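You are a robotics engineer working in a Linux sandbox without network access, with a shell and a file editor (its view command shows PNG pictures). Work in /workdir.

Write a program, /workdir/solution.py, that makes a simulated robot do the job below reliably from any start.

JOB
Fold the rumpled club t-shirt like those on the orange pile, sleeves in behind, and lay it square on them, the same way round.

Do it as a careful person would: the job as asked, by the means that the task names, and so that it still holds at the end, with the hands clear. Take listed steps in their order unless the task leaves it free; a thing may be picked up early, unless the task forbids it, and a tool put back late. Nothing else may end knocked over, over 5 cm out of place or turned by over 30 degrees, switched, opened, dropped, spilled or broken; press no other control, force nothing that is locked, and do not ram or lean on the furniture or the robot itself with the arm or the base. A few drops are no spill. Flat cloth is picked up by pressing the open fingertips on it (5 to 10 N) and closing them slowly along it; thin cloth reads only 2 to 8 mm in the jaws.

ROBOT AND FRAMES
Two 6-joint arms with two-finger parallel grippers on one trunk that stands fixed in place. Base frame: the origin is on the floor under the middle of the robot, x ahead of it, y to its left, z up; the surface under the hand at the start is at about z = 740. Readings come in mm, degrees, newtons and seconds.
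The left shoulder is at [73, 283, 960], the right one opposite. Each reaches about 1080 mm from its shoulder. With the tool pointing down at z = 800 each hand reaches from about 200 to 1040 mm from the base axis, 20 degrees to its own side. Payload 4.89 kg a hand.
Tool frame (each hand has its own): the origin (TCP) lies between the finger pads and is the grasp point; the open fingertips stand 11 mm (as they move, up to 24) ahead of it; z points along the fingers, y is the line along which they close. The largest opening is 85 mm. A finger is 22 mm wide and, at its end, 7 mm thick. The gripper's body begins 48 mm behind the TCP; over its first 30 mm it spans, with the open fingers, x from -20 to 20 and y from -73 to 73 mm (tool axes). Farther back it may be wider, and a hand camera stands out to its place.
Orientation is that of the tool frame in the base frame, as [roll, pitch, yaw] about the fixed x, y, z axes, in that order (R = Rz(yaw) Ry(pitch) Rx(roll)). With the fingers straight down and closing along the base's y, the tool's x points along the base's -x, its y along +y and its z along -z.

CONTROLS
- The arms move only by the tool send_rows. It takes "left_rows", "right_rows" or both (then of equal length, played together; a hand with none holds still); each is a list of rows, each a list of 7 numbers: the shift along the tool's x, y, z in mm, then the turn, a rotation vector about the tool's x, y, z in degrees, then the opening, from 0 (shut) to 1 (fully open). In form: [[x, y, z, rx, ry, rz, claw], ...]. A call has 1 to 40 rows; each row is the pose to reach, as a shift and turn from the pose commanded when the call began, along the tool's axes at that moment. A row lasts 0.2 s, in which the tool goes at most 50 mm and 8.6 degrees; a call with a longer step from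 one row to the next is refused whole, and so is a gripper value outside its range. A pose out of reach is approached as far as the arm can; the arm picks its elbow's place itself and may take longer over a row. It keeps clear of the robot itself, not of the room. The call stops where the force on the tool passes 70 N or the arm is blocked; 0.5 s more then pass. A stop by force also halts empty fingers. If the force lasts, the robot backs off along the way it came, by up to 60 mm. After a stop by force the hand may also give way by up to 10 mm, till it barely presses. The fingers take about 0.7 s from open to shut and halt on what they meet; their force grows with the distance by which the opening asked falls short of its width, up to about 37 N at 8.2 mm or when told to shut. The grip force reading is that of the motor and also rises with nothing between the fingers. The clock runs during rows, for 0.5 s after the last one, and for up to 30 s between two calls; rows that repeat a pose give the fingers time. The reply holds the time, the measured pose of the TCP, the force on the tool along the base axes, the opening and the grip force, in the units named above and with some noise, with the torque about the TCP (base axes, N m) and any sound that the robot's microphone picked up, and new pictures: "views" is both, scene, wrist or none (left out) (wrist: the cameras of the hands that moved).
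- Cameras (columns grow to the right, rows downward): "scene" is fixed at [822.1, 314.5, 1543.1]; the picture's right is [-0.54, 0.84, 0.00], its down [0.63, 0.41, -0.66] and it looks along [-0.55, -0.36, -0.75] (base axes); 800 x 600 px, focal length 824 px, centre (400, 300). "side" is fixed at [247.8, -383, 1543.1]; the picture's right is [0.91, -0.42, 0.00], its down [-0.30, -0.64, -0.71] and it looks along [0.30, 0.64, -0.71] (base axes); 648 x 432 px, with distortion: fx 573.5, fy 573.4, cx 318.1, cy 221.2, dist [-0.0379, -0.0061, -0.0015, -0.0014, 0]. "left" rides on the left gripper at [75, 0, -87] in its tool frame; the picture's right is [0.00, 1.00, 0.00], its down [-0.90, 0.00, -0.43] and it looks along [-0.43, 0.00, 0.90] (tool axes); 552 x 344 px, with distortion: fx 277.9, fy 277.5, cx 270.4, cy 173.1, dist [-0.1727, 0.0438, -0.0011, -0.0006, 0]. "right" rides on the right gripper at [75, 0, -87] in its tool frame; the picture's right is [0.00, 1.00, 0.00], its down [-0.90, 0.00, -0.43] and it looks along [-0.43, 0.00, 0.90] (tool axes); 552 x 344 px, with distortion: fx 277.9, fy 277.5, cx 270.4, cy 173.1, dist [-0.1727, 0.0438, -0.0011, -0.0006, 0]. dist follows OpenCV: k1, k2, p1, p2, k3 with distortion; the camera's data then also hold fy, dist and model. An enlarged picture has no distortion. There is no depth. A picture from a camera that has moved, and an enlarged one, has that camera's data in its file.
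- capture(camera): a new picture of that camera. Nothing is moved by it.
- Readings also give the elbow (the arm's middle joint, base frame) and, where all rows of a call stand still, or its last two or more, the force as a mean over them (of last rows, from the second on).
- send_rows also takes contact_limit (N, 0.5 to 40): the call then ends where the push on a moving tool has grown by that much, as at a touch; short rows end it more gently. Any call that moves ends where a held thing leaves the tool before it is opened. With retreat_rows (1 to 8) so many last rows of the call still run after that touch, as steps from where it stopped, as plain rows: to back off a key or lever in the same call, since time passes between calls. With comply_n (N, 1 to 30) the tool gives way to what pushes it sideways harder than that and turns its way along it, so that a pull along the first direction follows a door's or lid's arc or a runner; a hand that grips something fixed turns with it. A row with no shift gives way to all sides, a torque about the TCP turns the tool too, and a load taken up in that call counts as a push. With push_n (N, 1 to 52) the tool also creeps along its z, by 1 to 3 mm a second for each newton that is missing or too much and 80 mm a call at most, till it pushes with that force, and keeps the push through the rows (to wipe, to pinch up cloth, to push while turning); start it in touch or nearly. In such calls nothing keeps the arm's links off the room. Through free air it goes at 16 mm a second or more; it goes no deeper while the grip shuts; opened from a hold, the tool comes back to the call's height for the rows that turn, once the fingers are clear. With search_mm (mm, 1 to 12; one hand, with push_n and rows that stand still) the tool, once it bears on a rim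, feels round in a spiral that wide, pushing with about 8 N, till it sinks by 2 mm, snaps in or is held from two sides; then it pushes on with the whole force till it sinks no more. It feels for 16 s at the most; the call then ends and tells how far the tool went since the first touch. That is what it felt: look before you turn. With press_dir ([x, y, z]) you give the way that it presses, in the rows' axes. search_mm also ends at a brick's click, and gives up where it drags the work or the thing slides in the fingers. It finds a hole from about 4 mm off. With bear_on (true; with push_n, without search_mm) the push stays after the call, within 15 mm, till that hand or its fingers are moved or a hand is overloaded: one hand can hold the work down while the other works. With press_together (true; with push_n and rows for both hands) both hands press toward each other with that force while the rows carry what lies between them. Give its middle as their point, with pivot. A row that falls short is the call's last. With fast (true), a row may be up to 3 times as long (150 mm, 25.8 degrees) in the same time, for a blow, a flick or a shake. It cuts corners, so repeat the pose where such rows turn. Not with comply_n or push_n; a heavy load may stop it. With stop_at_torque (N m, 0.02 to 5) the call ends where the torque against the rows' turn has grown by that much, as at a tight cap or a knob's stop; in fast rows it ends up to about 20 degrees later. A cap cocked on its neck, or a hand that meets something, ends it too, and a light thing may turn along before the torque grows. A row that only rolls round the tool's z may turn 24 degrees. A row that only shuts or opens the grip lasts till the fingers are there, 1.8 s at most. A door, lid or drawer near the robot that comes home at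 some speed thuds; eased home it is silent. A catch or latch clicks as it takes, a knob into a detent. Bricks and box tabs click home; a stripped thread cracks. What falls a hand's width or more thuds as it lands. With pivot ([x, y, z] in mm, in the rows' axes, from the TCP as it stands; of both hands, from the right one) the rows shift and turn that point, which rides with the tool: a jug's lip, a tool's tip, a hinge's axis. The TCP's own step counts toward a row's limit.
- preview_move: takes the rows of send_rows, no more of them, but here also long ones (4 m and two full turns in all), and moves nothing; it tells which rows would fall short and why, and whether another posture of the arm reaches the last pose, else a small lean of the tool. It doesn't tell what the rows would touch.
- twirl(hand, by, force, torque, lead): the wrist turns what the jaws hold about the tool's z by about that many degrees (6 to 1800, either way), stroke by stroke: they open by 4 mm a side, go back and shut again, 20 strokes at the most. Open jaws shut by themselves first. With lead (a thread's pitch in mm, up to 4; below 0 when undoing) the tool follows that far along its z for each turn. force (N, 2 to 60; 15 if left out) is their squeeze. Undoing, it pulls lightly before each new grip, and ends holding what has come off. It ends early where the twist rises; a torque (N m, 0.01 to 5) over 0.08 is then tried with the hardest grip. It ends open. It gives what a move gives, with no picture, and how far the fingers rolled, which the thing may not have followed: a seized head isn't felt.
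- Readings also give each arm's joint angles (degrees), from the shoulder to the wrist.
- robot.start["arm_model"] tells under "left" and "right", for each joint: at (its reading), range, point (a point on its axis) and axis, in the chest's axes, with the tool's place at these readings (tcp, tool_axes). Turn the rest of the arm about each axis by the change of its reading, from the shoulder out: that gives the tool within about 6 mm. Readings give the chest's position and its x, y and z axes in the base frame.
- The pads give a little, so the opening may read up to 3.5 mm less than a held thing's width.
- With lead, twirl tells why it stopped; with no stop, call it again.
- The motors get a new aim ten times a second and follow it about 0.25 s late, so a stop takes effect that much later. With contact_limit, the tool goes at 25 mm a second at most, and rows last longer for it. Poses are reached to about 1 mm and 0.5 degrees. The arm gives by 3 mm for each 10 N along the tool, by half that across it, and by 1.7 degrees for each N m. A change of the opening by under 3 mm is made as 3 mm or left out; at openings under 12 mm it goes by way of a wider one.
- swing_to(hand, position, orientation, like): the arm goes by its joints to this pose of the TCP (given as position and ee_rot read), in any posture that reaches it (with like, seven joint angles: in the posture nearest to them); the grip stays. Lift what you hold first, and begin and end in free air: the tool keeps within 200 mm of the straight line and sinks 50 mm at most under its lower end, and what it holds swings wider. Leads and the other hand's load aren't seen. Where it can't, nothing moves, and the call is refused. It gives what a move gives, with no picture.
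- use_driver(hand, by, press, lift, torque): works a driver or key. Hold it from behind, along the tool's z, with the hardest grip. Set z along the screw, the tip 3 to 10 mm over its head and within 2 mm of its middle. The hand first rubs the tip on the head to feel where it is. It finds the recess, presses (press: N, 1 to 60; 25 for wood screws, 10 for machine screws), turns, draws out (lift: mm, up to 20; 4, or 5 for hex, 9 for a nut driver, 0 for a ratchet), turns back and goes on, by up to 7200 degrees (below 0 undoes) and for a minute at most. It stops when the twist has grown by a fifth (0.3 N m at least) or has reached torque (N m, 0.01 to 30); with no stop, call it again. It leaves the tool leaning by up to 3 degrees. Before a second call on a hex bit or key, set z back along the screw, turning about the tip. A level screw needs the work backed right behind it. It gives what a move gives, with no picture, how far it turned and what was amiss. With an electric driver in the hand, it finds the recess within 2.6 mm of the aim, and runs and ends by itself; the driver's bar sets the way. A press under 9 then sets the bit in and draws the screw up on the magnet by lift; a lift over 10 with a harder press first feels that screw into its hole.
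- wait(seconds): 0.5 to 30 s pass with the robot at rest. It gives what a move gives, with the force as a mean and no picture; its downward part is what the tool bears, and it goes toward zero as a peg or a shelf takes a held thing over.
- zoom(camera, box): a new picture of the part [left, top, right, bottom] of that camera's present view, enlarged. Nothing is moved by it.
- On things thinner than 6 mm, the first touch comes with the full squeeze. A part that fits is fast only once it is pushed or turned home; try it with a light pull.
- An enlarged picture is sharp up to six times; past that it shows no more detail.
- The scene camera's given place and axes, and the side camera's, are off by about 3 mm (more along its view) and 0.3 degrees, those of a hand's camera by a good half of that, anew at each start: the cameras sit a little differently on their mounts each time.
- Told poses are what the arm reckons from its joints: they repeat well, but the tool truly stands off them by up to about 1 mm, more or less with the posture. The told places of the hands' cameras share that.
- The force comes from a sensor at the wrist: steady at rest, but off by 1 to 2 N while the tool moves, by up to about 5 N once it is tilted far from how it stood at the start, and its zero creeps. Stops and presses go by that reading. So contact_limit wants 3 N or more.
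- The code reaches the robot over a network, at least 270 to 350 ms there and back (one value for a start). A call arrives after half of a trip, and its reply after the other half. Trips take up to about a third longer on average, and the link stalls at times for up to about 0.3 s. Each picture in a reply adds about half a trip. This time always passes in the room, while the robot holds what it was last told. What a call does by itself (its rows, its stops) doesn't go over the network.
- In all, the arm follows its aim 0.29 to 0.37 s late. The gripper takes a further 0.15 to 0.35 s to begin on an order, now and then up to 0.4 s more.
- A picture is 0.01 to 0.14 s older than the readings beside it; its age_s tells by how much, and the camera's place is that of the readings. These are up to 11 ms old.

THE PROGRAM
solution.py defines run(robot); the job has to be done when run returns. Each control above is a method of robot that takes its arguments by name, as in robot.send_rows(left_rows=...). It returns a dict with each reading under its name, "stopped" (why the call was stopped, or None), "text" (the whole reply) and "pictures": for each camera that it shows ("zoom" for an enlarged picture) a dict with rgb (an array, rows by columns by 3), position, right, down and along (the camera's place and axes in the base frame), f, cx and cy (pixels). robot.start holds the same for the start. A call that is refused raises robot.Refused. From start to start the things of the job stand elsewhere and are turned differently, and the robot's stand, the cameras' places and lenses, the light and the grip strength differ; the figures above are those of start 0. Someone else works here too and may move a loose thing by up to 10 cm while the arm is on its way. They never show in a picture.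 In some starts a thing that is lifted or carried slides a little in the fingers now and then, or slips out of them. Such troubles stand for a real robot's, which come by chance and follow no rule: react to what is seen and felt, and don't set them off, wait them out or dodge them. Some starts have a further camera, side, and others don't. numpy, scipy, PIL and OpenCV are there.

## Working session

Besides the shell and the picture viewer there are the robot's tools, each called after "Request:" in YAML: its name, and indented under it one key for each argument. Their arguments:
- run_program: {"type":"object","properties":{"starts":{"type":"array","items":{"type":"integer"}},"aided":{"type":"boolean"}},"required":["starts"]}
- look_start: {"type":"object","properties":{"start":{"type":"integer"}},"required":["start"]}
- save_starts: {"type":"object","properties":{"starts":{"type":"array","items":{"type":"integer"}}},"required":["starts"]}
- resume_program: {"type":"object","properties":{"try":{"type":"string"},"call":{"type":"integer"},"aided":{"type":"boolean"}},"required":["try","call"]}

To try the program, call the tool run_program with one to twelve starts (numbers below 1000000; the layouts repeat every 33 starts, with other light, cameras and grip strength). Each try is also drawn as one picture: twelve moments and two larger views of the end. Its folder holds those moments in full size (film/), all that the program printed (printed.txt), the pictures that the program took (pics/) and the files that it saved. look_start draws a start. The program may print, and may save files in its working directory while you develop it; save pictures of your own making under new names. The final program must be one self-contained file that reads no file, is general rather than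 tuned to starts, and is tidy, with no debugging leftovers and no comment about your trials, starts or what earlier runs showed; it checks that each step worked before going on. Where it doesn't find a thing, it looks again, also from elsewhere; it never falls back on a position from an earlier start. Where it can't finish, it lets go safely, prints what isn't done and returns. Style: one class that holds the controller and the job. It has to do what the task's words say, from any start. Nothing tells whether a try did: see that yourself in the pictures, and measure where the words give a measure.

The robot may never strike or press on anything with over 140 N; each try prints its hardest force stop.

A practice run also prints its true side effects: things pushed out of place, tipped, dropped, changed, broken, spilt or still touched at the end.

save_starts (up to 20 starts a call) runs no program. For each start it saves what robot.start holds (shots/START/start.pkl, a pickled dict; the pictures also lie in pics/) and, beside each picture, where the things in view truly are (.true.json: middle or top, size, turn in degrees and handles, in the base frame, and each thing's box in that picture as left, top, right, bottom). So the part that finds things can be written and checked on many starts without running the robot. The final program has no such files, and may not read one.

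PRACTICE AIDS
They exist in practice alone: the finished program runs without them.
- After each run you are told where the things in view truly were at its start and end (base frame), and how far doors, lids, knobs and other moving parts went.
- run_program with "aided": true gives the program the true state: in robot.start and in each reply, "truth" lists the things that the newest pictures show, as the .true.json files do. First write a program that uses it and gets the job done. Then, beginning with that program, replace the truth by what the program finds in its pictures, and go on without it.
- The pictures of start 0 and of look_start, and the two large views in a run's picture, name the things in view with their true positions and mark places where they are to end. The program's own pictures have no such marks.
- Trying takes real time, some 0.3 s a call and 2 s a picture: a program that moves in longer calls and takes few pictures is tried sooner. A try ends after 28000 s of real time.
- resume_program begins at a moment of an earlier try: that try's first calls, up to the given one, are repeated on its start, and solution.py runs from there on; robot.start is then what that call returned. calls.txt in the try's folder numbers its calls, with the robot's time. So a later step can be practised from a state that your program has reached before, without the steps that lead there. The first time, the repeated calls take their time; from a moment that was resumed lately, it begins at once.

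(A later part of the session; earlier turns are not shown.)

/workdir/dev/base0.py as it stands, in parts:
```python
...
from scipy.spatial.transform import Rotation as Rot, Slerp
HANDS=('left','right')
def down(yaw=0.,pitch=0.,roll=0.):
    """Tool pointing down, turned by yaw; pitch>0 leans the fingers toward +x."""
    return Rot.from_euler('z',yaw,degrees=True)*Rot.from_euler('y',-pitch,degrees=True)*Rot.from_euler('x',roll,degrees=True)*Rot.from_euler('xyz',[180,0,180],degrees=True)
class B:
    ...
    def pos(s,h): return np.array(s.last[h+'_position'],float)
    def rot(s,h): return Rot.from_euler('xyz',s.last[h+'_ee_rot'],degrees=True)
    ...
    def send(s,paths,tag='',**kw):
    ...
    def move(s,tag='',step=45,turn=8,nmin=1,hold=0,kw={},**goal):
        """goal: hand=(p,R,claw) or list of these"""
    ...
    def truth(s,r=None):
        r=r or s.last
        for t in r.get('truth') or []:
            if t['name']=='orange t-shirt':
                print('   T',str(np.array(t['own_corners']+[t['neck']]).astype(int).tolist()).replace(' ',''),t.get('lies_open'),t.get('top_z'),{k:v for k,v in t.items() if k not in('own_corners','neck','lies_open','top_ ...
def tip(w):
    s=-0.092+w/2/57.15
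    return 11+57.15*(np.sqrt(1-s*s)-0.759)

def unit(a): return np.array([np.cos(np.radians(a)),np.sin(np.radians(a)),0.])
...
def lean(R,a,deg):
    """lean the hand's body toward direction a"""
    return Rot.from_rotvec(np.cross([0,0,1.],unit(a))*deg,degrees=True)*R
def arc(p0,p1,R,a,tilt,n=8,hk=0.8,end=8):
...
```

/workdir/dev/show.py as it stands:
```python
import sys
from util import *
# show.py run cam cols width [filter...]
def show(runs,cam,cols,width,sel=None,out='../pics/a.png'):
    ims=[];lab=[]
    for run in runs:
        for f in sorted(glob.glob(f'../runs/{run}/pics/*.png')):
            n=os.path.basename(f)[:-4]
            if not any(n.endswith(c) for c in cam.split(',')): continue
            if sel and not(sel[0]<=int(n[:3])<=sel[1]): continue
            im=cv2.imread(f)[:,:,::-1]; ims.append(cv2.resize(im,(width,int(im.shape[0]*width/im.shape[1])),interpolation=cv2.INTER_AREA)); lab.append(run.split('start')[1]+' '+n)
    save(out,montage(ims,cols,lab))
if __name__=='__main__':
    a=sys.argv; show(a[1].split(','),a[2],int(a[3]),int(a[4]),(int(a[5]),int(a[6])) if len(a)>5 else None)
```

Request:
resume_program:
  try: "005_start0"
  call: 43
  aided: true

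```text
start 0: the program ran to its end; ended at 139 s after 9 calls; force stops 0; side effects: none; picture: runs/006_start0/film.png
truly, at the start (base frame, mm): orange t-shirt middle [500.0, -5.0, 770.0], its own corners (two of the hem, then the upper outer ends) [[428.0, 30.0, 742.0], [484.0, -31.0, 745.0], [472.0, -87.0, 741.0], [463.0, 93.0, 741.0]], the middle of its top edge [592.0, -48.0, 749.0], 17% lying open; folded orange t-shirt middle [430.0, -277.0, 771.0], turned -68.0 degrees; folded orange t-shirt middle [438.0, -266.0, 750.0], turned -71.0 degrees
truly, at the end (base frame, mm): orange t-shirt middle [545.0, 251.0, 747.0], its own corners (two of the hem, then the upper outer ends) [[790.0, 342.0, 758.0], [794.0, 215.0, 756.0], [417.0, 182.0, 761.0], [437.0, 269.0, 755.0]], the middle of its top edge [327.0, 241.0, 742.0], 59% lying open; folded orange t-shirt middle [430.0, -277.0, 771.0], turned -68.0 degrees; folded orange t-shirt middle [438.0, -266.0, 750.0], turned -71.0 degrees
[pre] t=121.3  l:[340,325,900] F[0,0,0] w42.4 g0 r:[340,157,901] F[0,0,0] w42.4 g0
[above] t=123.0  l:[336,326,803] F[0,0,0] w42.4 g0 r:[340,156,803] F[0,0,1] w42.4 g0
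[down] t=124.6  l:[337,327,765] F[0,1,8] w43.2 g1 r:[340,157,765] F[0,-1,8] w42.9 g2
[close] t=128.2  l:[356,328,768] F[-2,0,4] w0.0 g16 r:[361,159,768] F[-1,-1,3] w0.8 g36
[fold] t=130.0  row 3 (left hand): the held thing left the tool; the commanded p l:[396,331,839] F[0,0,0] w0.0 g16 r:[398,160,838] F[0,0,0] w0.8 g35
   T [[790,342,758],[794,215,756],[428,185,765],[437,269,755],[336,242,768]] 0.56 815.0 
[open] t=132.3  l:[396,331,839] F[-1,0,0] w34.1 g0 r:[398,160,838] F[0,0,0] w33.5 g0
[up] t=134.8  l:[600,330,1000] F[-1,0,0] w85.3 g0 r:[561,99,950] F[0,0,0] w85.3 g0
[look] t=138.0  l:[619,270,1100] F[-1,0,-1] w85.3 g0 r:[420,-151,1000] F[0,0,0] w43.2 g0
   T [[790,342,758],[794,215,756],[417,182,761],[437,269,755],[327,241,742]] 0.59 772.0 
   T [[790,342,758],[794,215,756],[417,182,761],[437,269,755],[327,241,742]] 0.59 772.0
```

```bash
cd /workdir/dev; r=$(ls ../runs | tail -1); tail -2 ../runs/$r/calls.txt; ls ../runs/$r/pics/*.png | xargs -n1 basename | tr '\n' ' '; python3 show.py $r scene,left,right,zoom,side 4 410 62 200
```

```text
51 138.0 s send_rows
52 138.8 s capture
064_side.png 068_left.png 068_right.png 069_left.png 069_right.png 070_left.png 070_right.png 070_scene.png 073_left.png 073_right.png 073_scene.png 074_side.png 
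```

View /workdir/pics/a.png

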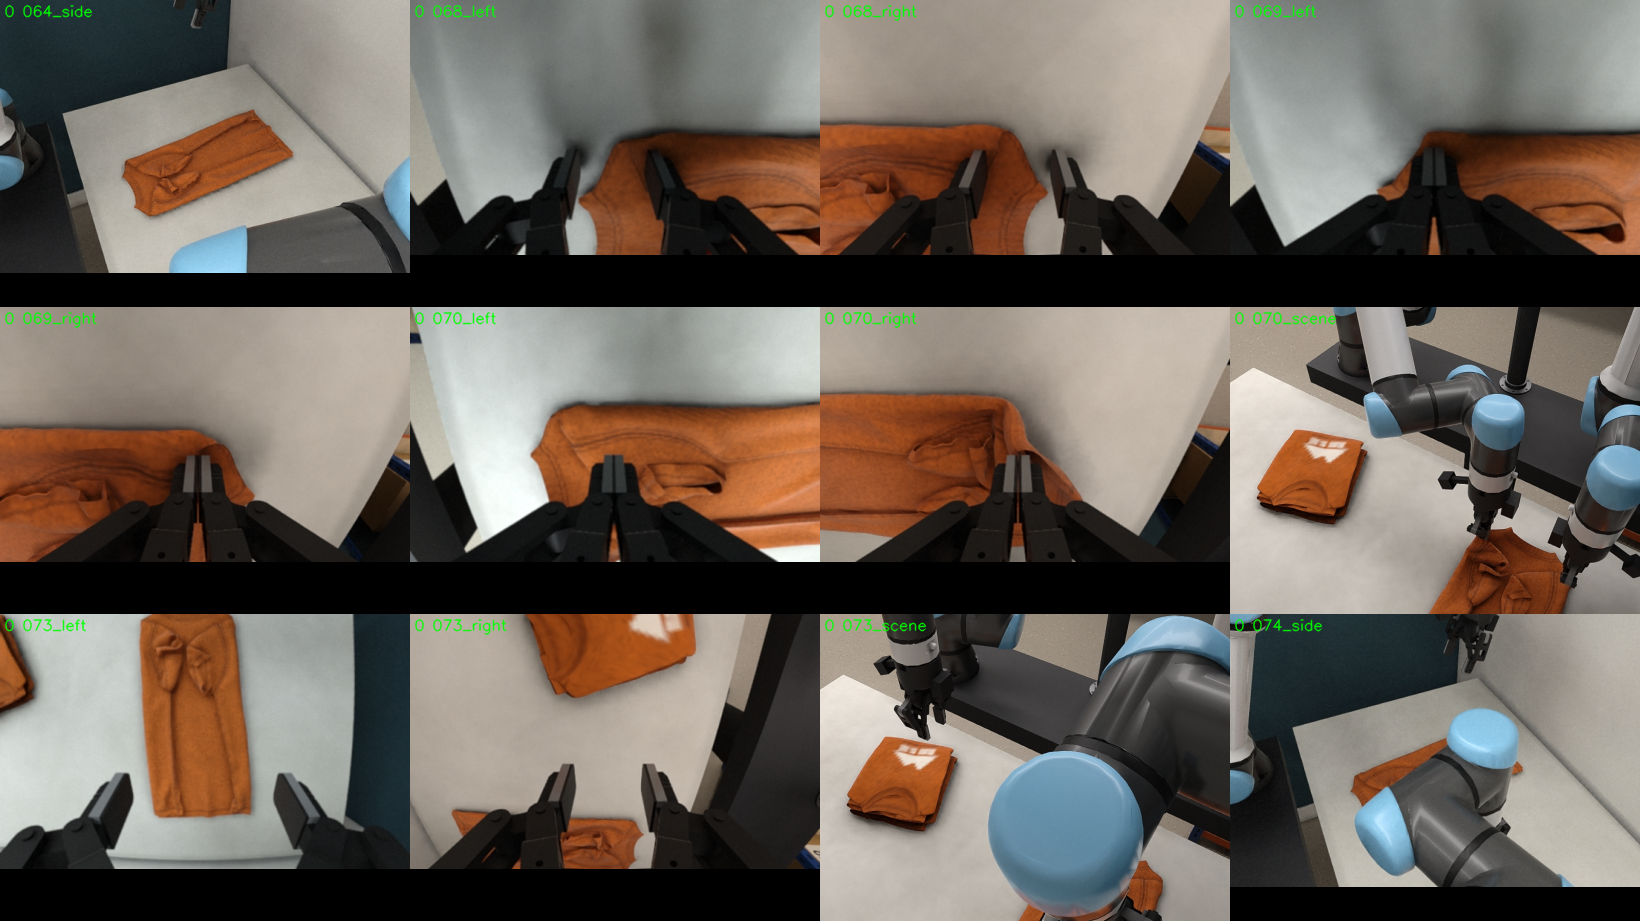

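```bash
cd /workdir; cat >> dev/base0.py <<'EOF'
def pinch2(b,spec,w=36,depth=20,z0=740.,press=1.0,above=40,views=None,push=6,n=7,lam=3,side=0):
    """spec: hand=(edge xy, inward angle, R). The outer fingertip slides on the table."""
    def at(h,ww,dz,ws=None):
        e,a,R=spec[h]; ws=ww if ws is None else ws
        R=lean(R,a+180,lam)
        c=np.array([e[0],e[1],z0+dz])+unit(a)*(depth-ws/2)
        p=c-R.apply([0,0,tip(ww)])
        low=min(R.apply([sx*11,sy*(ww/2+7),0])[2] for sx in(-1,1) for sy in(-1,1))
        return (p-[0,0,low],R,ww/85)
    b.move('above',**{h:at(h,w,above) for h in spec},turn=8.4)
    b.move('down',**{h:[at(h,w,8),at(h,w,-press)] for h in spec},step=20,kw=dict(views=views) if views else {})
    ws=list(np.linspace(w,0,n+1))
    kw=dict(views=views) if views else {}
    if push: kw['push_n']=push
    paths={}
    for h in spec:
        off=b.pos(h)-at(h,w,-press)[0]
        z=b.pos(h)[2]
        paths[h]=[(np.r_[(at(h,w,-press,y)[0]+off)[:2],z],b.rot(h),x/85) for x,y in zip(ws[1:]+[0],ws)]
    b.send(paths,'close',**kw)
EOF
cat > dev/e6.py <<'EOF'
def run(robot):
    b=B(robot)
    a=4.
    L,R=down(-90+a,6),down(90+a,6)
    b.move('pre',left=([340,312,900],L,.5),right=([340,170,900],R,.5),turn=8.4)
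    pinch2(b,dict(left=((323,313),a,L),right=((328,169),a,R)),w=36,depth=21,views='wrist',lam=4)
    pl,pr=b.pos('left'),b.pos('right')
    A=arc(pl,(772,345),b.rot('left'),a,0,n=14,hk=.6,end=20); Bq=arc(pr,(779,201),b.rot('right'),a+215,18,n=14,hk=.6,end=20)
    b.send(dict(left=A,right=Bq),'fold',views='both'); b.truth()
    b.move('open',left=(None,None,.4),right=(None,None,.4))
    b.move('up',left=[(b.pos('left')+[15,0,50],None,.4),([620,280,1100],down(0,-20),1)],right=[(b.pos('right')+[15,0,50],None,.4),([480,-50,950],R,.6)],kw=dict(views='both')); b.truth()
    b.move('pre',left=([570,335,900],L,.6),right=([575,175,900],R,.6),turn=8.4)
    pinch2(b,dict(left=((558,335),a,L),right=((568,177),a,R)),w=50,depth=30,views='wrist',lam=4,n=9,above=55)
    c=np.array([430,-277,0.]); u=unit(22); v=unit(112); hw=np.linalg.norm(b.pos('left')-b.pos('right'))/2
    L2,R2=down(-90+22,6),down(90+22,6)
    m=(b.pos('left')+b.pos('right'))/2
    def both(tag,pts,**k):
        b.move(tag,left=[(p+unit(an+90)*hw,down(-90+an,6),0) for p,an in pts],right=[(p-unit(an+90)*hw,down(90+an,6),0) for p,an in pts],**k); b.truth()
    both('lift',[(m+[60,0,90],a),(m+[140,0,210],a),(m+[140,-30,310],a)],step=35,kw=dict(views='both'))
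    both('carry',[(c+u*140+[0,0,1075],22)],step=35,hold=2,kw=dict(views='both'))
    both('lay',[(c+u*125+[0,0,1030],22),(c+u*-80+[0,0,835],22),(c+u*-98+[0,0,818],22)],step=25,kw=dict(views='both'))
    b.move('open',left=(None,None,.5),right=(None,None,.5))
    b.move('up',left=[(b.pos('left')+[0,0,60]-u*10,None,.5),([450,200,1100],down(0),1)],right=[(b.pos('right')+[0,0,60]-u*10,None,.5),([470,-277,1100],down(0,-20),1)],kw=dict(views='both')); b.truth()
    b.r.zoom(camera='scene',box=[30,200,310,440])
EOF
cat dev/base0.py dev/e6.py > solution.py
```

```text
(no output)
```

Request:
resume_program:
  try: "005_start0"
  call: 43
  aided: true

```text
start 0: the program ran to its end; ended at 172 s after 17 calls; force stops 0; side effects: none; picture: runs/007_start0/film.png
truly, at the start (base frame, mm): orange t-shirt middle [500.0, -5.0, 770.0], its own corners (two of the hem, then the upper outer ends) [[428.0, 30.0, 742.0], [484.0, -31.0, 745.0], [472.0, -87.0, 741.0], [463.0, 93.0, 741.0]], the middle of its top edge [592.0, -48.0, 749.0], 17% lying open; folded orange t-shirt middle [430.0, -277.0, 771.0], turned -68.0 degrees; folded orange t-shirt middle [438.0, -266.0, 750.0], turned -71.0 degrees
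truly, at the end (base frame, mm): orange t-shirt middle [430.0, -287.0, 794.0], its own corners (two of the hem, then the upper outer ends) [[522.0, -186.0, 799.0], [571.0, -306.0, 801.0], [450.0, -328.0, 789.0], [416.0, -251.0, 783.0]], the middle of its top edge [531.0, -256.0, 788.0], 30% lying open; folded orange t-shirt middle [430.0, -277.0, 771.0], turned -68.0 degrees; folded orange t-shirt middle [438.0, -266.0, 750.0], turned -71.0 degrees
[pre] t=121.2  l:[340,312,900] F[0,0,0] w42.4 g0 r:[340,171,902] F[0,0,0] w42.1 g0
[above] t=123.4  l:[325,315,813] F[0,0,0] w35.6 g0 r:[330,167,806] F[0,0,0] w35.9 g0
[down] t=124.7  l:[326,315,812] F[0,0,0] w35.6 g0 r:[330,167,790] F[0,0,1] w35.9 g0
[close] t=128.0  l:[345,315,795] F[0,0,0] w0.0 g30 r:[349,170,770] F[0,0,0] w0.0 g29
[fold] t=132.2  l:[770,347,784] F[0,1,0] w0.0 g29 r:[772,193,783] F[-1,0,0] w0.0 g30
   T [[791,342,753],[796,218,756],[421,181,761],[440,268,755],[330,238,742]] 0.58 772.0 
[open] t=134.5  l:[770,347,784] F[0,1,0] w34.1 g0 r:[772,193,782] F[0,0,0] w34.1 g0
[up] t=139.1  l:[620,281,1100] F[-1,0,-1] w85.3 g0 r:[480,-50,950] F[0,0,0] w52.5 g0
   T [[786,336,755],[796,218,756],[421,181,760],[440,268,755],[330,238,742]] 0.58 772.0 
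[pre] t=142.8  l:[570,335,900] F[-1,1,0] w51.2 g0 r:[576,175,900] F[0,0,0] w52.5 g0
[above] t=144.9  l:[561,338,819] F[0,1,0] w51.2 g0 r:[572,175,820] F[0,0,0] w49.1 g0
[down] t=147.6  l:[562,337,766] F[-2,0,7] w53.3 g2 r:[572,175,767] F[0,-1,7] w49.7 g1
[close] t=151.4  l:[586,339,769] F[-3,0,5] w4.4 g6 r:[596,177,770] F[-2,0,4] w7.3 g10
[lift] t=154.8  l:[724,329,1011] F[0,0,0] w4.4 g6 r:[736,168,998] F[0,0,-1] w7.3 g10
   T [[790,319,786],[779,202,771],[699,197,836],[689,276,858],[703,250,753]] 0.11 1006.0 
[carry] t=159.8  l:[530,-150,1075] F[0,1,-1] w3.9 g6 r:[590,-300,1075] F[0,0,0] w7.3 g10
   T [[611,-155,852],[624,-263,847],[549,-288,911],[519,-213,921],[558,-237,822]] 0.11 1069.0 
[lay] t=164.4  l:[309,-238,819] F[1,1,0] w4.4 g6 r:[372,-389,819] F[2,0,3] w7.5 g11
   T [[520,-186,801],[569,-306,802],[449,-328,789],[416,-251,782],[530,-256,790]] 0.29 820.0 
[open] t=166.6  l:[309,-238,819] F[0,1,0] w42.4 g0 r:[371,-389,818] F[0,0,0] w42.4 g0
[up] t=171.2  l:[450,199,1099] F[-1,0,-1] w85.3 g0 r:[471,-278,1099] F[0,0,0] w85.3 g0
   T [[522,-186,799],[571,-306,801],[450,-328,789],[416,-251,783],[531,-256,788]] 0.3 819.0
```

```bash
cd /workdir/dev; r=$(ls ../runs | tail -1); tail -2 ../runs/$r/calls.txt; python3 show.py $r scene,left,right,zoom,side 5 330 66 200
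```

```text
59 171.2 s send_rows
60 172.0 s zoom
```

View /workdir/pics/a.png

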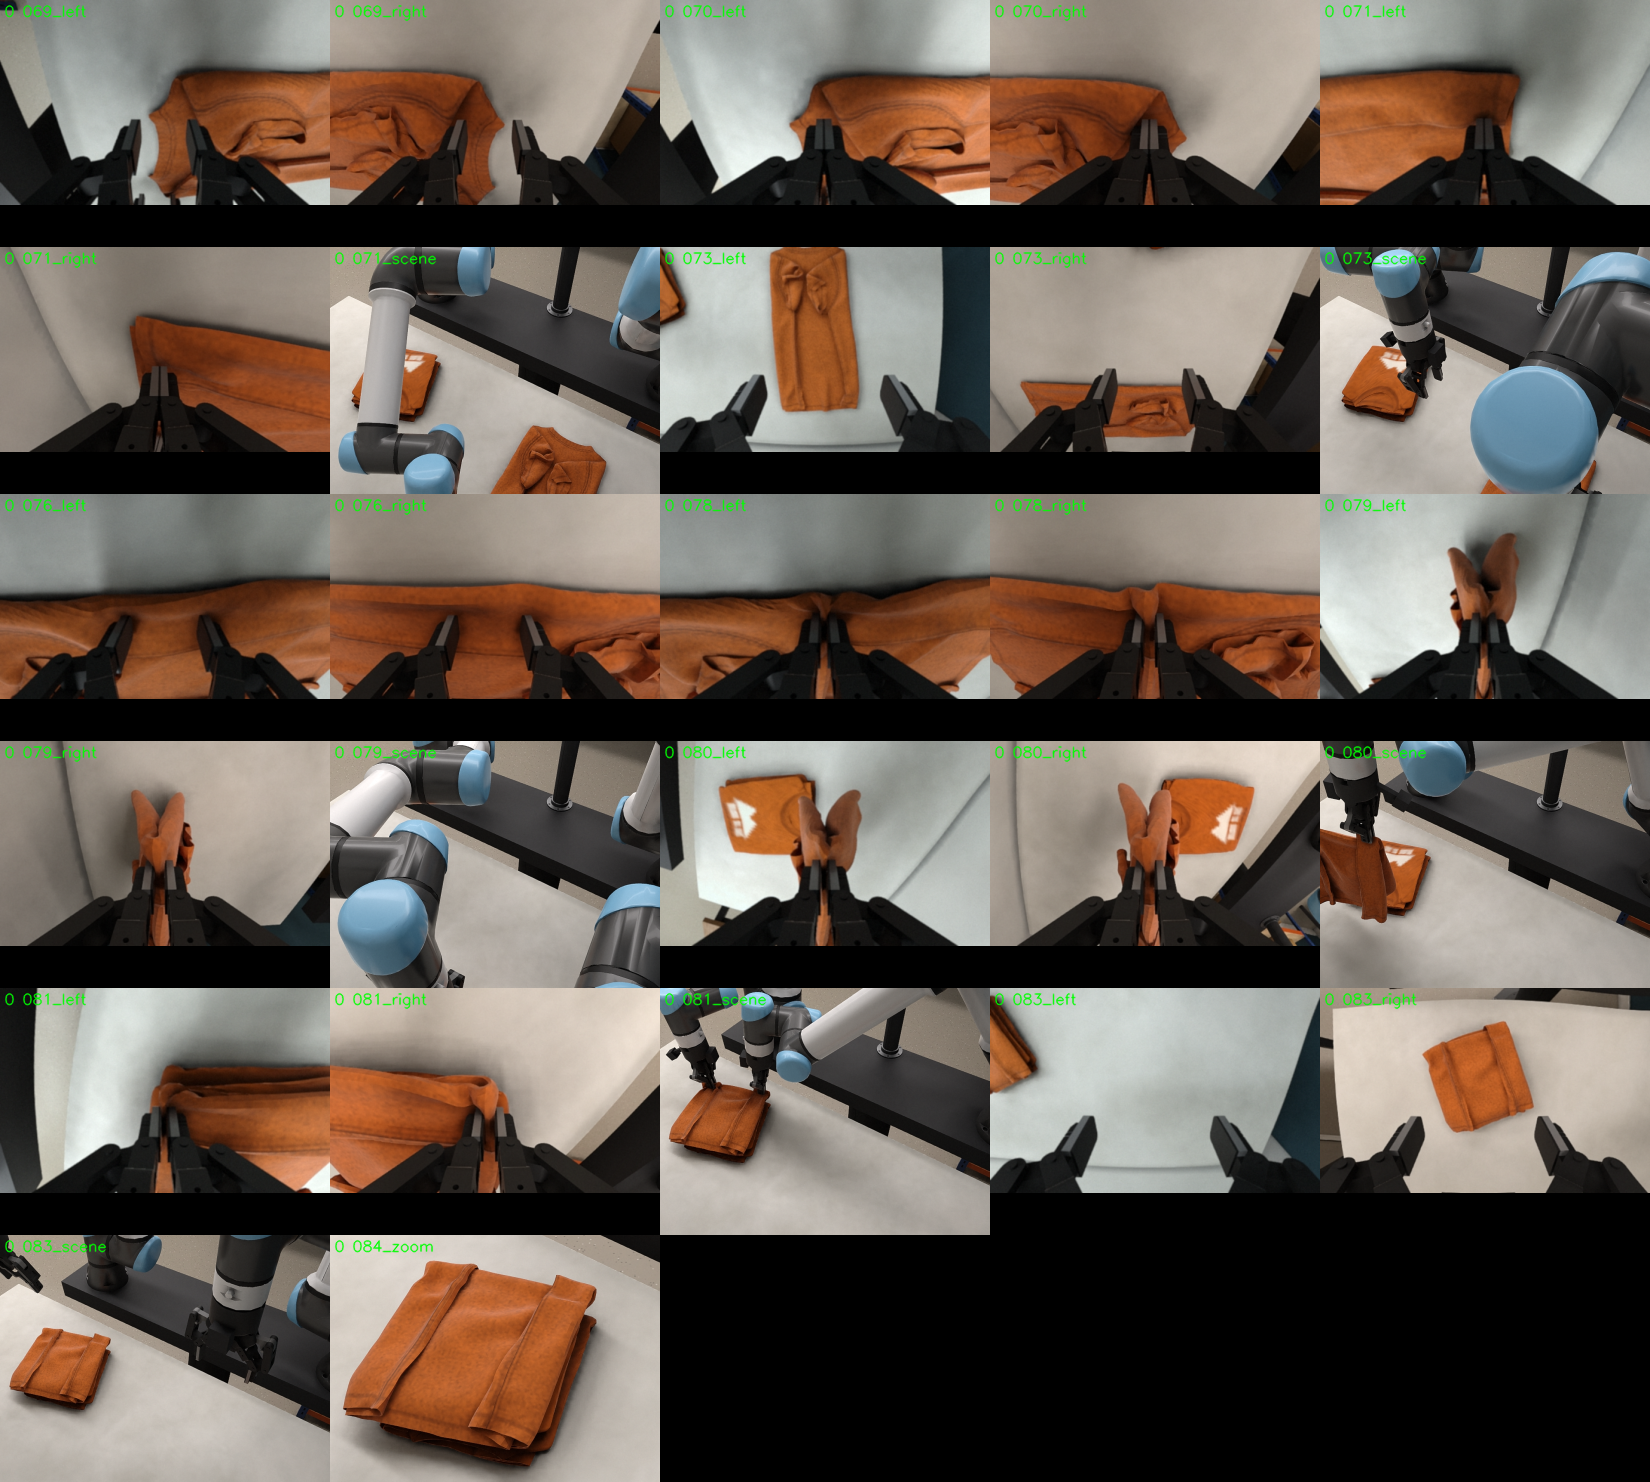

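```bash
cd /workdir; python3 - <<'EOF'
import json
T=json.load(open('dev/layouts.json'))
for k in T: print(k,T[k]['key'],end='; ')
s=open('dev/base0.py').read()
s=s.replace("HANDS=('left','right')","""HANDS=('left','right')
import builtins
_f=open('log.txt','w')
def print(*a,**k): builtins.print(*a,file=_f,flush=True)""")
open('dev/base0.py','w').write(s)
EOF
cat > dev/e7.py <<'EOF'
CFG={ (529,328):(0,'cc','swing',1,170),(590,268):(1,'cc','vert',0,60),(607,138):(3,'cc','swing',0,20),(526,192):(5,'cn','swing',1,70),
 (530,309):(6,'cn','none',0,80),(542,321):(7,'c1','',1,120),(502,451):(9,'n1','',0,220),(578,276):(12,'cc','big',1,130),(590,251):(13,'t1','',1,160),
 (659,319):(16,'cc','roll',1,140),(456,469):(15,'probe','',0,0),(495,548):(18,'probe','',0,0)}
def mosaic(b,yc,tag,x=480):
    b.move('look',left=([x,yc,1280],down(0,-15),1),right=([420,-400,1100],down(90),1),kw=dict(views='both'),turn=8.4); t=b.truth()
    b.r.zoom(camera='left',box=[140,10,410,178]); b.r.zoom(camera='left',box=[140,160,410,328])
    return t
def regrip(b,hs,on):
    hs=[h for h in hs if b.last[h+'_width']>4.2 and b.last[h+'_gripper_force']<16]
    if on and hs: b.move('regrip',**{h:[(None,None,3.2/85),(None,None,0)] for h in hs})
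def release(b,hs):
    b.move('open',**{h:(None,None,.45) for h in hs})
    b.move('up',**{h:(b.pos(h)+[0,0,90],None,.6) for h in hs})
def run(robot):
    b=B(robot); k=robot.start['left_position']
    st,kind,shake,rg,yc=min(CFG.items(),key=lambda kv:abs(kv[0][0]-k[0])+abs(kv[0][1]-k[1]))[1]
    print(st,kind,shake,rg)
    if kind=='probe':
        b.move('survey',left=([500,300,1300],down(0,-20),1),right=([500,-200,1300],down(0,-20),1),kw=dict(views='wrist'))
        b.move('look',right=([640,0,1100],down(0,-20),1),left=([600,500,1200],down(0,-20),1),kw=dict(views='wrist'))
        robot.zoom(camera='right',box=[150,40,390,220])
        def prev(tag,**g):
            rows={}
            for h,(p,R) in g.items():
                R0=b.rot(h).inv(); rows[h+'_rows']=[[*map(float,R0.apply(np.array(p)-b.pos(h))),*map(float,(R0*R).as_rotvec(degrees=True)),.5]]
            try: r=robot.preview_move(**rows); print(tag,r['text'][:420].replace('\n',' | '))
            except robot.Refused as e: print(tag,'refused',e)
        b.move('x',left=([500,300,1050],down(-90),.5),right=([500,0,1050],down(90),.5))
        if st==15:
            for x,y in ((330,240),(560,250),(500,-250),(750,200)):
                for d,t in ((170,0),(150,0),(130,0),(150,6),(130,15),(110,20)):
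                    prev((x,y,d,t),left=([x,y+d/2,900],down(-90,t)),right=([x,y-d/2,900],down(90,t)))
        else:
            for x,y in ((850,250),(900,200),(800,300)):
                for t in (20,35,50):
                    prev((x,y,t),right=([x,y,850],down(90,t)),left=([x,y+300,850],down(-90)))
            for y in (0,200,400):
                prev(('Lfar',y),left=([680,y,850],down(0)),right=([340,y,850],down(0)))
                prev(('Rfar',y),right=([640,y,850],down(0)),left=([340,y,850],down(0)))
        return
    t=b.truth(); oc=np.array(t['own_corners'])[:,:2]
    ref=np.array([[428,30],[484,-31],[472,-87],[463,93.]])
    z=lambda a:a[...,0]+1j*a[...,1]
    q=np.sum((z(oc)-z(oc).mean())*np.conj(z(ref)-z(ref).mean())); q/=abs(q)
    tr=lambda x,y:(lambda c:np.array([c.real,c.imag]))((x+1j*y-z(ref).mean())*q+z(oc).mean())
    ang=np.degrees(np.angle(q))
    def tipspec(h,p,out):
        yaw=(out+180+180)%360-180
        return (p+unit(yaw+90)[:2]*25,yaw-90,down(yaw,8))
    def tips(spec):
        b.move('pre',**{h:([*s[0],900],s[2],.6) for h,s in spec.items()},turn=8.4)
        pinch2(b,spec,w=50,depth=25,lam=0,above=80,push=5,n=8,press=0)
        regrip(b,spec,rg)
    # tips(): depth=w/2 would shift; use symmetric closing
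    def tips(spec,w=55,zz=0):
        g=lambda dz:{h:([*p,741+tip(w)+dz+zz],down((o+360)%360-180,8),w/85) for h,(p,o) in spec.items()}
        b.move('pre',**g(110),turn=8.4); b.move('down',**g(0),step=30)
        b.send({h:[(b.pos(h),b.rot(h),c) for c in list(np.linspace(w/85,0,9)[1:])+[0]] for h in spec},'close',**(dict(push_n=5) if not zz else {}))
        regrip(b,spec,rg)
    cl,cr,nk=(tr(445,90),105+ang),(tr(478,-90),-85+ang),(tr(585,-52),-40+ang)
    L,R=down(-90),down(90); H=1250
    def both(tag,pts,**k):
        b.move(tag,left=[([x,yl,zz],L,0) for x,zz in pts],right=[([x,yr,zz],R,0) for x,zz in pts],**k); b.truth()
    if kind in('cc','cn'):
        tips(dict(left=cl,right=cr if kind=='cc' else nk)); d0=190 if kind=='cc' else 115
        b.move('lift',left=[(b.pos('left')+[0,10,130],None,0),([480,yc+d0,H],L,0)],right=[(b.pos('right')+[0,0,130],None,0),([480,yc-d0,H],R,0)])
    else:
        if kind=='t1': tips(dict(left=(tr(500,-55),90)),w=40,zz=62)
        else: tips(dict(left=cl if kind=='c1' else (nk[0],90)))
        b.move('lift',left=[(b.pos('left')+[0,10,130],None,0),([450,yc+100,1380],L,0)],right=([420,-400,1100],down(90),1),kw=dict(views='scene')); b.truth()
        b.move('shake',left=[([450,yc+100,zz],L,0) for zz in (1240,1380,1240,1380)],step=148,kw=dict(fast=True,views='scene')); b.truth()
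        b.move('strip',left=[([450,yc-200,1330],L,0),([450,yc+380,790],L,0)],kw=dict(views='scene')); t=b.truth()
        oc=np.array(t['own_corners']+[t['neck']])[:,:2]; far=oc[np.argmin(oc[:,1])]
        b.move('peek',right=([450,yc-100,1150],down(0,-20),1),kw=dict(views='wrist'))
        tips(dict(right=(far+[0,12],-90)))
        d0=np.linalg.norm((b.pos('left')-b.pos('right'))[:2])/2-10
        b.move('lift',left=([480,yc+50+d0,H],L,0),right=([480,yc+50-d0,H],R,0)); yc+=50
    b.move('taut',left=([480,yc+330,H],L,0),right=([480,yc-330,H],R,0),step=10,kw=dict(views='scene',contact_limit=3)); b.truth()
    yl,yr=b.pos('left')[1]-5,b.pos('right')[1]+5
    if shake=='swing': both('swing',[(580,H),(580,H),(400,H),(400,H),(580,H),(580,H),(400,H),(480,H)],step=148,kw=dict(views='scene',fast=True))
    if shake=='big': both('swing',[(620,H),(340,H),(620,H),(340,H),(480,H)],step=148,kw=dict(views='scene',fast=True))
    if shake=='vert': both('vert',[(480,H-145),(480,H),(480,H-145),(480,H),(480,H-145),(480,H)],step=148,kw=dict(views='scene',fast=True))
    if shake=='roll':
        for i in range(2):
            b.move('slack',left=[([480,yl-100,H],L,0),([480,yl,H],L,0)],right=[([480,yr+100,H],R,0),([480,yr,H],R,0)],step=100,kw=dict(views='scene',fast=True)); b.truth()
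    both('lay',[(680,1180),(660,1100),(330,790),(280,778)],step=45)
    release(b,HANDS)
    t=mosaic(b,yc,'a')
    oc=np.array(t['own_corners'])[:,:2]; h=sorted(oc[:2],key=lambda p:-p[1]); d=h[0]-h[1]
    if not(285<np.linalg.norm(d)<360) or abs(d[0])>260: print('no hem'); return
    psi=np.degrees(np.arctan2(d[1],d[0])); mid=(h[0]+h[1])/2
    inw=psi+90 if unit(psi+90)[:2]@(np.array(t['centre'][:2])-mid)>0 else psi-90
    v=unit(psi)[:2]; e=-unit(inw)[:2]*4
    spec=dict(left=(h[0]-v*16+e,inw,down(psi-180)),right=(h[1]+v*16+e,inw,down(psi)))
    b.move('pre',**{k:([*s[0],900],s[2],.5) for k,s in spec.items()},turn=8.4)
    pinch2(b,spec,w=40,depth=25,lam=2); regrip(b,HANDS,rg)
    d0=np.linalg.norm((b.pos('left')-b.pos('right'))[:2])/2; yl,yr=yc+d0,yc-d0
    b.move('lift',left=[(b.pos('left')+[0,0,80],None,0),([330,yl,1260],L,0)],right=[(b.pos('right')+[0,0,80],None,0),([330,yr,1260],R,0)],kw=dict(views='scene')); b.truth()
    if rg: both('vert',[(330,1115+30),(330,1290),(330,1145),(330,1260)],step=148,kw=dict(views='scene',fast=True))
    both('lay',[(270,1235),(700,790),(750,775)])
    release(b,HANDS)
    t=mosaic(b,yc,'b')
    if t['lies_open']<.7: print('not flat'); return
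    oc=np.array(t['own_corners'])[:,:2]; n=np.array(t['neck'][:2]); ax=oc[:2].mean(0)-n; a=np.degrees(np.arctan2(ax[1],ax[0])); u=unit(a)[:2]; v=unit(a+90)[:2]
    lat,dn={0:(140,23),1:(170,36),3:(120,15),5:(150,27),6:(190,46),7:(140,23),9:(160,32),12:(180,41),13:(130,19),16:(150,27)}[st]
    spec=dict(left=(n+u*dn+v*lat,a-20,down(a-90-20)),right=(n+u*dn-v*lat,a+20,down(a+90+20)))
    b.move('pre',**{k:([*s[0],900],s[2],.5) for k,s in spec.items()},turn=8.4)
    pinch2(b,spec,w=38,depth=22,lam=2); regrip(b,HANDS,rg)
    d0=np.linalg.norm((b.pos('left')-b.pos('right'))[:2])/2; yl,yr=yc+d0,yc-d0
    L,R=down(-90-(0 if rg else 20)),down(90+(0 if rg else 20))
    both('lift',[(b.pos('left')[0]+40,850),(680,1200),(720,1225)],kw=dict(views='scene'),hold=2)
    both('lay',[(730,1200),(330,795),(290,775)])
    release(b,HANDS)
    t=mosaic(b,yc,'c')
EOF
cat dev/base0.py dev/e7.py > solution.py
```

```text
0 [529.1, 328.5, 1103.7]; 1 [589.8, 267.9, 1045.9]; 2 [548.1, 456.1, 1040.1]; 3 [606.9, 137.9, 1039.6]; 4 [630.0, 282.4, 1002.7]; 5 [526.5, 192.3, 1085.4]; 6 [529.6, 308.7, 1014.9]; 7 [541.8, 321.2, 1046.6]; 8 [535.4, 165.5, 1014.5]; 9 [501.5, 450.9, 1062.7]; 10 [455.2, 386.6, 1057.5]; 11 [536.1, 164.2, 1025.9]; 12 [578.5, 276.1, 1106.6]; 13 [590.4, 251.2, 1009.7]; 14 [532.4, 385.9, 1005.4]; 15 [455.8, 469.4, 1063.9]; 16 [659.2, 319.4, 1023.7]; 17 [600.8, 428.3, 1015.5]; 18 [494.9, 547.7, 1087.2]; 19 [621.9, 249.2, 1003.9]; 
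```

Request:
run_program:
  starts: [0,1,3,5,6,7,9,12,13,16,15,18]
  aided: true

```text
start 0: the program ran to its end; ended at 41 s after 13 calls; force stops 0; side effects: none; picture: runs/008_start0/film.png
truly, at the start (base frame, mm): orange t-shirt middle [500.0, -5.0, 770.0], its own corners (two of the hem, then the upper outer ends) [[428.0, 30.0, 742.0], [484.0, -31.0, 745.0], [472.0, -87.0, 741.0], [463.0, 93.0, 741.0]], the middle of its top edge [592.0, -48.0, 749.0], 17% lying open; folded orange t-shirt middle [430.0, -277.0, 771.0], turned -68.0 degrees; folded orange t-shirt middle [438.0, -266.0, 750.0], turned -71.0 degrees
truly, at the end (base frame, mm): orange t-shirt middle [351.0, 155.0, 755.0], its own corners (two of the hem, then the upper outer ends) [[454.0, 172.0, 742.0], [327.0, 22.0, 748.0], [294.0, -42.0, 745.0], [328.0, 397.0, 741.0]], the middle of its top edge [445.0, 163.0, 749.0], 31% lying open; folded orange t-shirt middle [430.0, -277.0, 771.0], turned -68.0 degrees; folded orange t-shirt middle [438.0, -266.0, 750.0], turned -71.0 degrees

start 1: the program ran to its end; ended at 94 s after 34 calls; force stops 0; side effects: none; picture: runs/008_start1/film.png
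truly, at the start (base frame, mm): orange t-shirt middle [534.0, 68.0, 770.0], its own corners (two of the hem, then the upper outer ends) [[454.0, 78.0, 742.0], [526.0, 38.0, 745.0], [533.0, -19.0, 741.0], [467.0, 149.0, 741.0]], the middle of its top edge [635.0, 57.0, 749.0], 18% lying open; folded orange t-shirt middle [477.0, -376.0, 771.0], turned -89.0 degrees; folded orange t-shirt middle [486.0, -372.0, 750.0], turned -91.0 degrees
truly, at the end (base frame, mm): orange t-shirt middle [445.0, 62.0, 745.0], its own corners (two of the hem, then the upper outer ends) [[698.0, 240.0, 746.0], [696.0, -117.0, 747.0], [334.0, -158.0, 741.0], [333.0, 273.0, 741.0]], the middle of its top edge [242.0, 56.0, 742.0], 94% lying open; folded orange t-shirt middle [477.0, -376.0, 771.0], turned -89.0 degrees; folded orange t-shirt middle [486.0, -372.0, 750.0], turned -91.0 degrees

start 3: the program ran to its end; ended at 40 s after 12 calls; force stops 0; side effects: none; picture: runs/008_start3/film.png
truly, at the start (base frame, mm): orange t-shirt middle [486.0, -82.0, 770.0], its own corners (two of the hem, then the upper outer ends) [[408.0, -63.0, 742.0], [476.0, -111.0, 745.0], [477.0, -167.0, 741.0], [428.0, 6.0, 741.0]], the middle of its top edge [586.0, -103.0, 749.0], 17% lying open; folded orange t-shirt middle [437.0, -427.0, 771.0], turned -98.0 degrees; folded orange t-shirt middle [447.0, -431.0, 750.0], turned -101.0 degrees
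truly, at the end (base frame, mm): orange t-shirt middle [318.0, 9.0, 755.0], its own corners (two of the hem, then the upper outer ends) [[455.0, 51.0, 748.0], [340.0, -96.0, 751.0], [273.0, -196.0, 756.0], [295.0, 262.0, 741.0]], the middle of its top edge [415.0, 20.0, 746.0], 32% lying open; folded orange t-shirt middle [437.0, -427.0, 771.0], turned -98.0 degrees; folded orange t-shirt middle [447.0, -431.0, 750.0], turned -101.0 degrees

start 5: the program ran to its end; ended at 45 s after 13 calls; force stops 0; side effects: none; picture: runs/008_start5/film.png
truly, at the start (base frame, mm): orange t-shirt middle [471.0, -42.0, 770.0], its own corners (two of the hem, then the upper outer ends) [[394.0, -23.0, 742.0], [460.0, -71.0, 745.0], [460.0, -128.0, 741.0], [415.0, 46.0, 741.0]], the middle of its top edge [570.0, -66.0, 749.0], 18% lying open; folded orange t-shirt middle [442.0, -366.0, 771.0], turned -94.0 degrees; folded orange t-shirt middle [451.0, -367.0, 750.0], turned -97.0 degrees
truly, at the end (base frame, mm): orange t-shirt middle [386.0, 40.0, 749.0], its own corners (two of the hem, then the upper outer ends) [[534.0, 240.0, 742.0], [621.0, -26.0, 742.0], [462.0, -73.0, 763.0], [308.0, 196.0, 745.0]], the middle of its top edge [293.0, -57.0, 783.0], 61% lying open; folded orange t-shirt middle [442.0, -366.0, 771.0], turned -94.0 degrees; folded orange t-shirt middle [451.0, -367.0, 750.0], turned -97.0 degrees

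start 6: the program ran to its end; ended at 93 s after 33 calls; force stops 0; side effects: none; picture: runs/008_start6/film.png
truly, at the start (base frame, mm): orange t-shirt middle [510.0, 107.0, 770.0], its own corners (two of the hem, then the upper outer ends) [[430.0, 115.0, 742.0], [503.0, 76.0, 745.0], [511.0, 20.0, 741.0], [441.0, 186.0, 741.0]], the middle of its top edge [611.0, 98.0, 749.0], 17% lying open; folded orange t-shirt middle [550.0, -370.0, 771.0], turned -80.0 degrees; folded orange t-shirt middle [561.0, -358.0, 750.0], turned -83.0 degrees
truly, at the end (base frame, mm): orange t-shirt middle [535.0, 246.0, 755.0], its own corners (two of the hem, then the upper outer ends) [[690.0, 341.0, 756.0], [658.0, 77.0, 742.0], [688.0, 275.0, 747.0], [335.0, 317.0, 741.0]], the middle of its top edge [441.0, 329.0, 742.0], 41% lying open; folded orange t-shirt middle [550.0, -370.0, 771.0], turned -80.0 degrees; folded orange t-shirt middle [561.0, -358.0, 750.0], turned -83.0 degrees

start 7: the program ran to its end; ended at 65 s after 19 calls; force stops 0; side effects: none; picture: runs/008_start7/film.png
truly, at the start (base frame, mm): orange t-shirt middle [518.0, -10.0, 770.0], its own corners (two of the hem, then the upper outer ends) [[446.0, 25.0, 742.0], [502.0, -36.0, 745.0], [490.0, -91.0, 741.0], [482.0, 88.0, 741.0]], the middle of its top edge [610.0, -54.0, 749.0], 18% lying open; folded orange t-shirt middle [457.0, -344.0, 771.0], turned -68.0 degrees; folded orange t-shirt middle [465.0, -334.0, 750.0], turned -70.0 degrees
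truly, at the end (base frame, mm): orange t-shirt middle [413.0, 213.0, 747.0], its own corners (two of the hem, then the upper outer ends) [[458.0, 168.0, 742.0], [276.0, -31.0, 742.0], [631.0, 65.0, 747.0], [321.0, 428.0, 741.0]], the middle of its top edge [551.0, 331.0, 742.0], 65% lying open; folded orange t-shirt middle [457.0, -344.0, 771.0], turned -68.0 degrees; folded orange t-shirt middle [465.0, -334.0, 750.0], turned -70.0 degrees

start 9: the program ran to its end; ended at 99 s after 29 calls; force stops 0; side effects: none; picture: runs/008_start9/film.png
truly, at the start (base frame, mm): orange t-shirt middle [523.0, 169.0, 770.0], its own corners (two of the hem, then the upper outer ends) [[445.0, 186.0, 742.0], [513.0, 139.0, 745.0], [515.0, 83.0, 741.0], [464.0, 255.0, 741.0]], the middle of its top edge [623.0, 148.0, 749.0], 18% lying open; folded orange t-shirt middle [559.0, -252.0, 771.0], turned -58.0 degrees; folded orange t-shirt middle [565.0, -244.0, 750.0], turned -61.0 degrees
truly, at the end (base frame, mm): orange t-shirt middle [459.0, 417.0, 756.0], its own corners (two of the hem, then the upper outer ends) [[502.0, 296.0, 750.0], [760.0, 417.0, 750.0], [367.0, 488.0, 771.0], [275.0, 484.0, 746.0]], the middle of its top edge [325.0, 466.0, 762.0], 38% lying open; folded orange t-shirt middle [559.0, -252.0, 771.0], turned -58.0 degrees; folded orange t-shirt middle [565.0, -244.0, 750.0], turned -61.0 degrees

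start 12: the program ran to its end; ended at 39 s after 13 calls; force stops 0; side effects: none; picture: runs/008_start12/film.png
truly, at the start (base frame, mm): orange t-shirt middle [429.0, 67.0, 770.0], its own corners (two of the hem, then the upper outer ends) [[366.0, 118.0, 742.0], [407.0, 45.0, 745.0], [383.0, -6.0, 741.0], [414.0, 171.0, 741.0]], the middle of its top edge [509.0, 5.0, 749.0], 18% lying open; folded orange t-shirt middle [541.0, -295.0, 771.0], turned -88.0 degrees; folded orange t-shirt middle [550.0, -289.0, 750.0], turned -91.0 degrees
truly, at the end (base frame, mm): orange t-shirt middle [354.0, 103.0, 755.0], its own corners (two of the hem, then the upper outer ends) [[412.0, 58.0, 742.0], [339.0, -14.0, 752.0], [291.0, -65.0, 750.0], [318.0, 347.0, 741.0]], the middle of its top edge [462.0, 125.0, 743.0], 36% lying open; folded orange t-shirt middle [541.0, -295.0, 771.0], turned -88.0 degrees; folded orange t-shirt middle [550.0, -289.0, 750.0], turned -91.0 degrees

start 13: the program ran to its end; ended at 73 s after 19 calls; force stops 0; side effects: none; picture: runs/008_start13/film.png
truly, at the start (base frame, mm): orange t-shirt middle [495.0, 17.0, 770.0], its own corners (two of the hem, then the upper outer ends) [[415.0, 26.0, 742.0], [488.0, -14.0, 745.0], [495.0, -70.0, 741.0], [427.0, 97.0, 741.0]], the middle of its top edge [596.0, 6.0, 749.0], 18% lying open; folded orange t-shirt middle [437.0, -286.0, 771.0], turned -100.0 degrees; folded orange t-shirt middle [447.0, -290.0, 750.0], turned -102.0 degrees
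truly, at the end (base frame, mm): orange t-shirt middle [385.0, 203.0, 748.0], its own corners (two of the hem, then the upper outer ends) [[508.0, 415.0, 743.0], [402.0, 347.0, 745.0], [472.0, 87.0, 741.0], [531.0, 36.0, 750.0]], the middle of its top edge [274.0, 7.0, 755.0], 52% lying open; folded orange t-shirt middle [437.0, -286.0, 771.0], turned -100.0 degrees; folded orange t-shirt middle [447.0, -290.0, 750.0], turned -102.0 degrees

start 16: the program ran to its end; ended at 107 s after 38 calls; force stops 0; side effects: none; picture: runs/008_start16/film.png
truly, at the start (base frame, mm): orange t-shirt middle [542.0, -8.0, 770.0], its own corners (two of the hem, then the upper outer ends) [[471.0, 32.0, 742.0], [523.0, -33.0, 745.0], [508.0, -87.0, 741.0], [510.0, 93.0, 741.0]], the middle of its top edge [631.0, -56.0, 749.0], 17% lying open; folded orange t-shirt middle [361.0, -287.0, 771.0], turned -90.0 degrees; folded orange t-shirt middle [370.0, -284.0, 750.0], turned -93.0 degrees
truly, at the end (base frame, mm): orange t-shirt middle [712.0, -55.0, 777.0], its own corners (two of the hem, then the upper outer ends) [[710.0, 77.0, 750.0], [771.0, -109.0, 742.0], [687.0, 3.0, 828.0], [743.0, 3.0, 765.0]], the middle of its top edge [679.0, 5.0, 752.0], 14% lying open; folded orange t-shirt middle [361.0, -287.0, 771.0], turned -90.0 degrees; folded orange t-shirt middle [370.0, -284.0, 750.0], turned -93.0 degrees

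start 15: the program ran to its end; ended at 21 s after 28 calls; force stops 0; side effects: none; picture: runs/008_start15/film.png
truly, at the start (base frame, mm): orange t-shirt middle [771.0, 313.0, 770.0], its own corners (two of the hem, then the upper outer ends) [[691.0, 304.0, 742.0], [771.0, 283.0, 745.0], [791.0, 230.0, 741.0], [686.0, 376.0, 741.0]], the middle of its top edge [872.0, 327.0, 749.0], 18% lying open; folded orange t-shirt middle [696.0, -17.0, 771.0], turned -66.0 degrees; folded orange t-shirt middle [704.0, -8.0, 750.0], turned -68.0 degrees
truly, at the end (base frame, mm): orange t-shirt middle [771.0, 313.0, 770.0], its own corners (two of the hem, then the upper outer ends) [[691.0, 304.0, 742.0], [771.0, 283.0, 745.0], [791.0, 230.0, 741.0], [686.0, 376.0, 741.0]], the middle of its top edge [872.0, 327.0, 749.0], 18% lying open; folded orange t-shirt middle [696.0, -17.0, 771.0], turned -66.0 degrees; folded orange t-shirt middle [704.0, -8.0, 750.0], turned -68.0 degrees

start 18: the program ran to its end; ended at 15 s after 19 calls; force stops 0; side effects: none; picture: runs/008_start18/film.png
truly, at the start (base frame, mm): orange t-shirt middle [640.0, 340.0, 770.0], its own corners (two of the hem, then the upper outer ends) [[566.0, 371.0, 742.0], [625.0, 312.0, 745.0], [616.0, 257.0, 741.0], [598.0, 436.0, 741.0]], the middle of its top edge [735.0, 301.0, 749.0], 18% lying open; folded orange t-shirt middle [704.0, 29.0, 771.0], turned -66.0 degrees; folded orange t-shirt middle [711.0, 37.0, 750.0], turned -68.0 degrees
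truly, at the end (base frame, mm): orange t-shirt middle [640.0, 340.0, 770.0], its own corners (two of the hem, then the upper outer ends) [[566.0, 371.0, 742.0], [625.0, 312.0, 745.0], [616.0, 257.0, 741.0], [598.0, 436.0, 741.0]], the middle of its top edge [735.0, 301.0, 749.0], 18% lying open; folded orange t-shirt middle [704.0, 29.0, 771.0], turned -66.0 degrees; folded orange t-shirt middle [711.0, 37.0, 750.0], turned -68.0 degrees
```

```bash
cd /workdir/runs; ls 008_start0; cut -c1-330 008_start15/log.txt | head -8
```

```text
calls.txt
film
film.png
log.txt
pics
printed.txt
solution.py
15 probe  0
[survey] t=3.1  l:[499,300,1301] F[0,0,-1] w85.1 g0 r:[499,-200,1300] F[0,0,1] w85.1 g0
[look] t=6.8  r:[639,1,1101] F[0,0,1] w85.1 g0 l:[600,499,1199] F[0,1,-1] w85.1 g0
[x] t=11.9  l:[502,300,1050] F[0,0,1] w42.3 g0 r:[500,0,1050] F[0,-1,1] w43.1 g0
(330, 240, 170, 0) every row is in reach
(330, 240, 150, 0) every row is in reach
(330, 240, 130, 0) every row is in reach
(330, 240, 150, 6) every row is in reach
```

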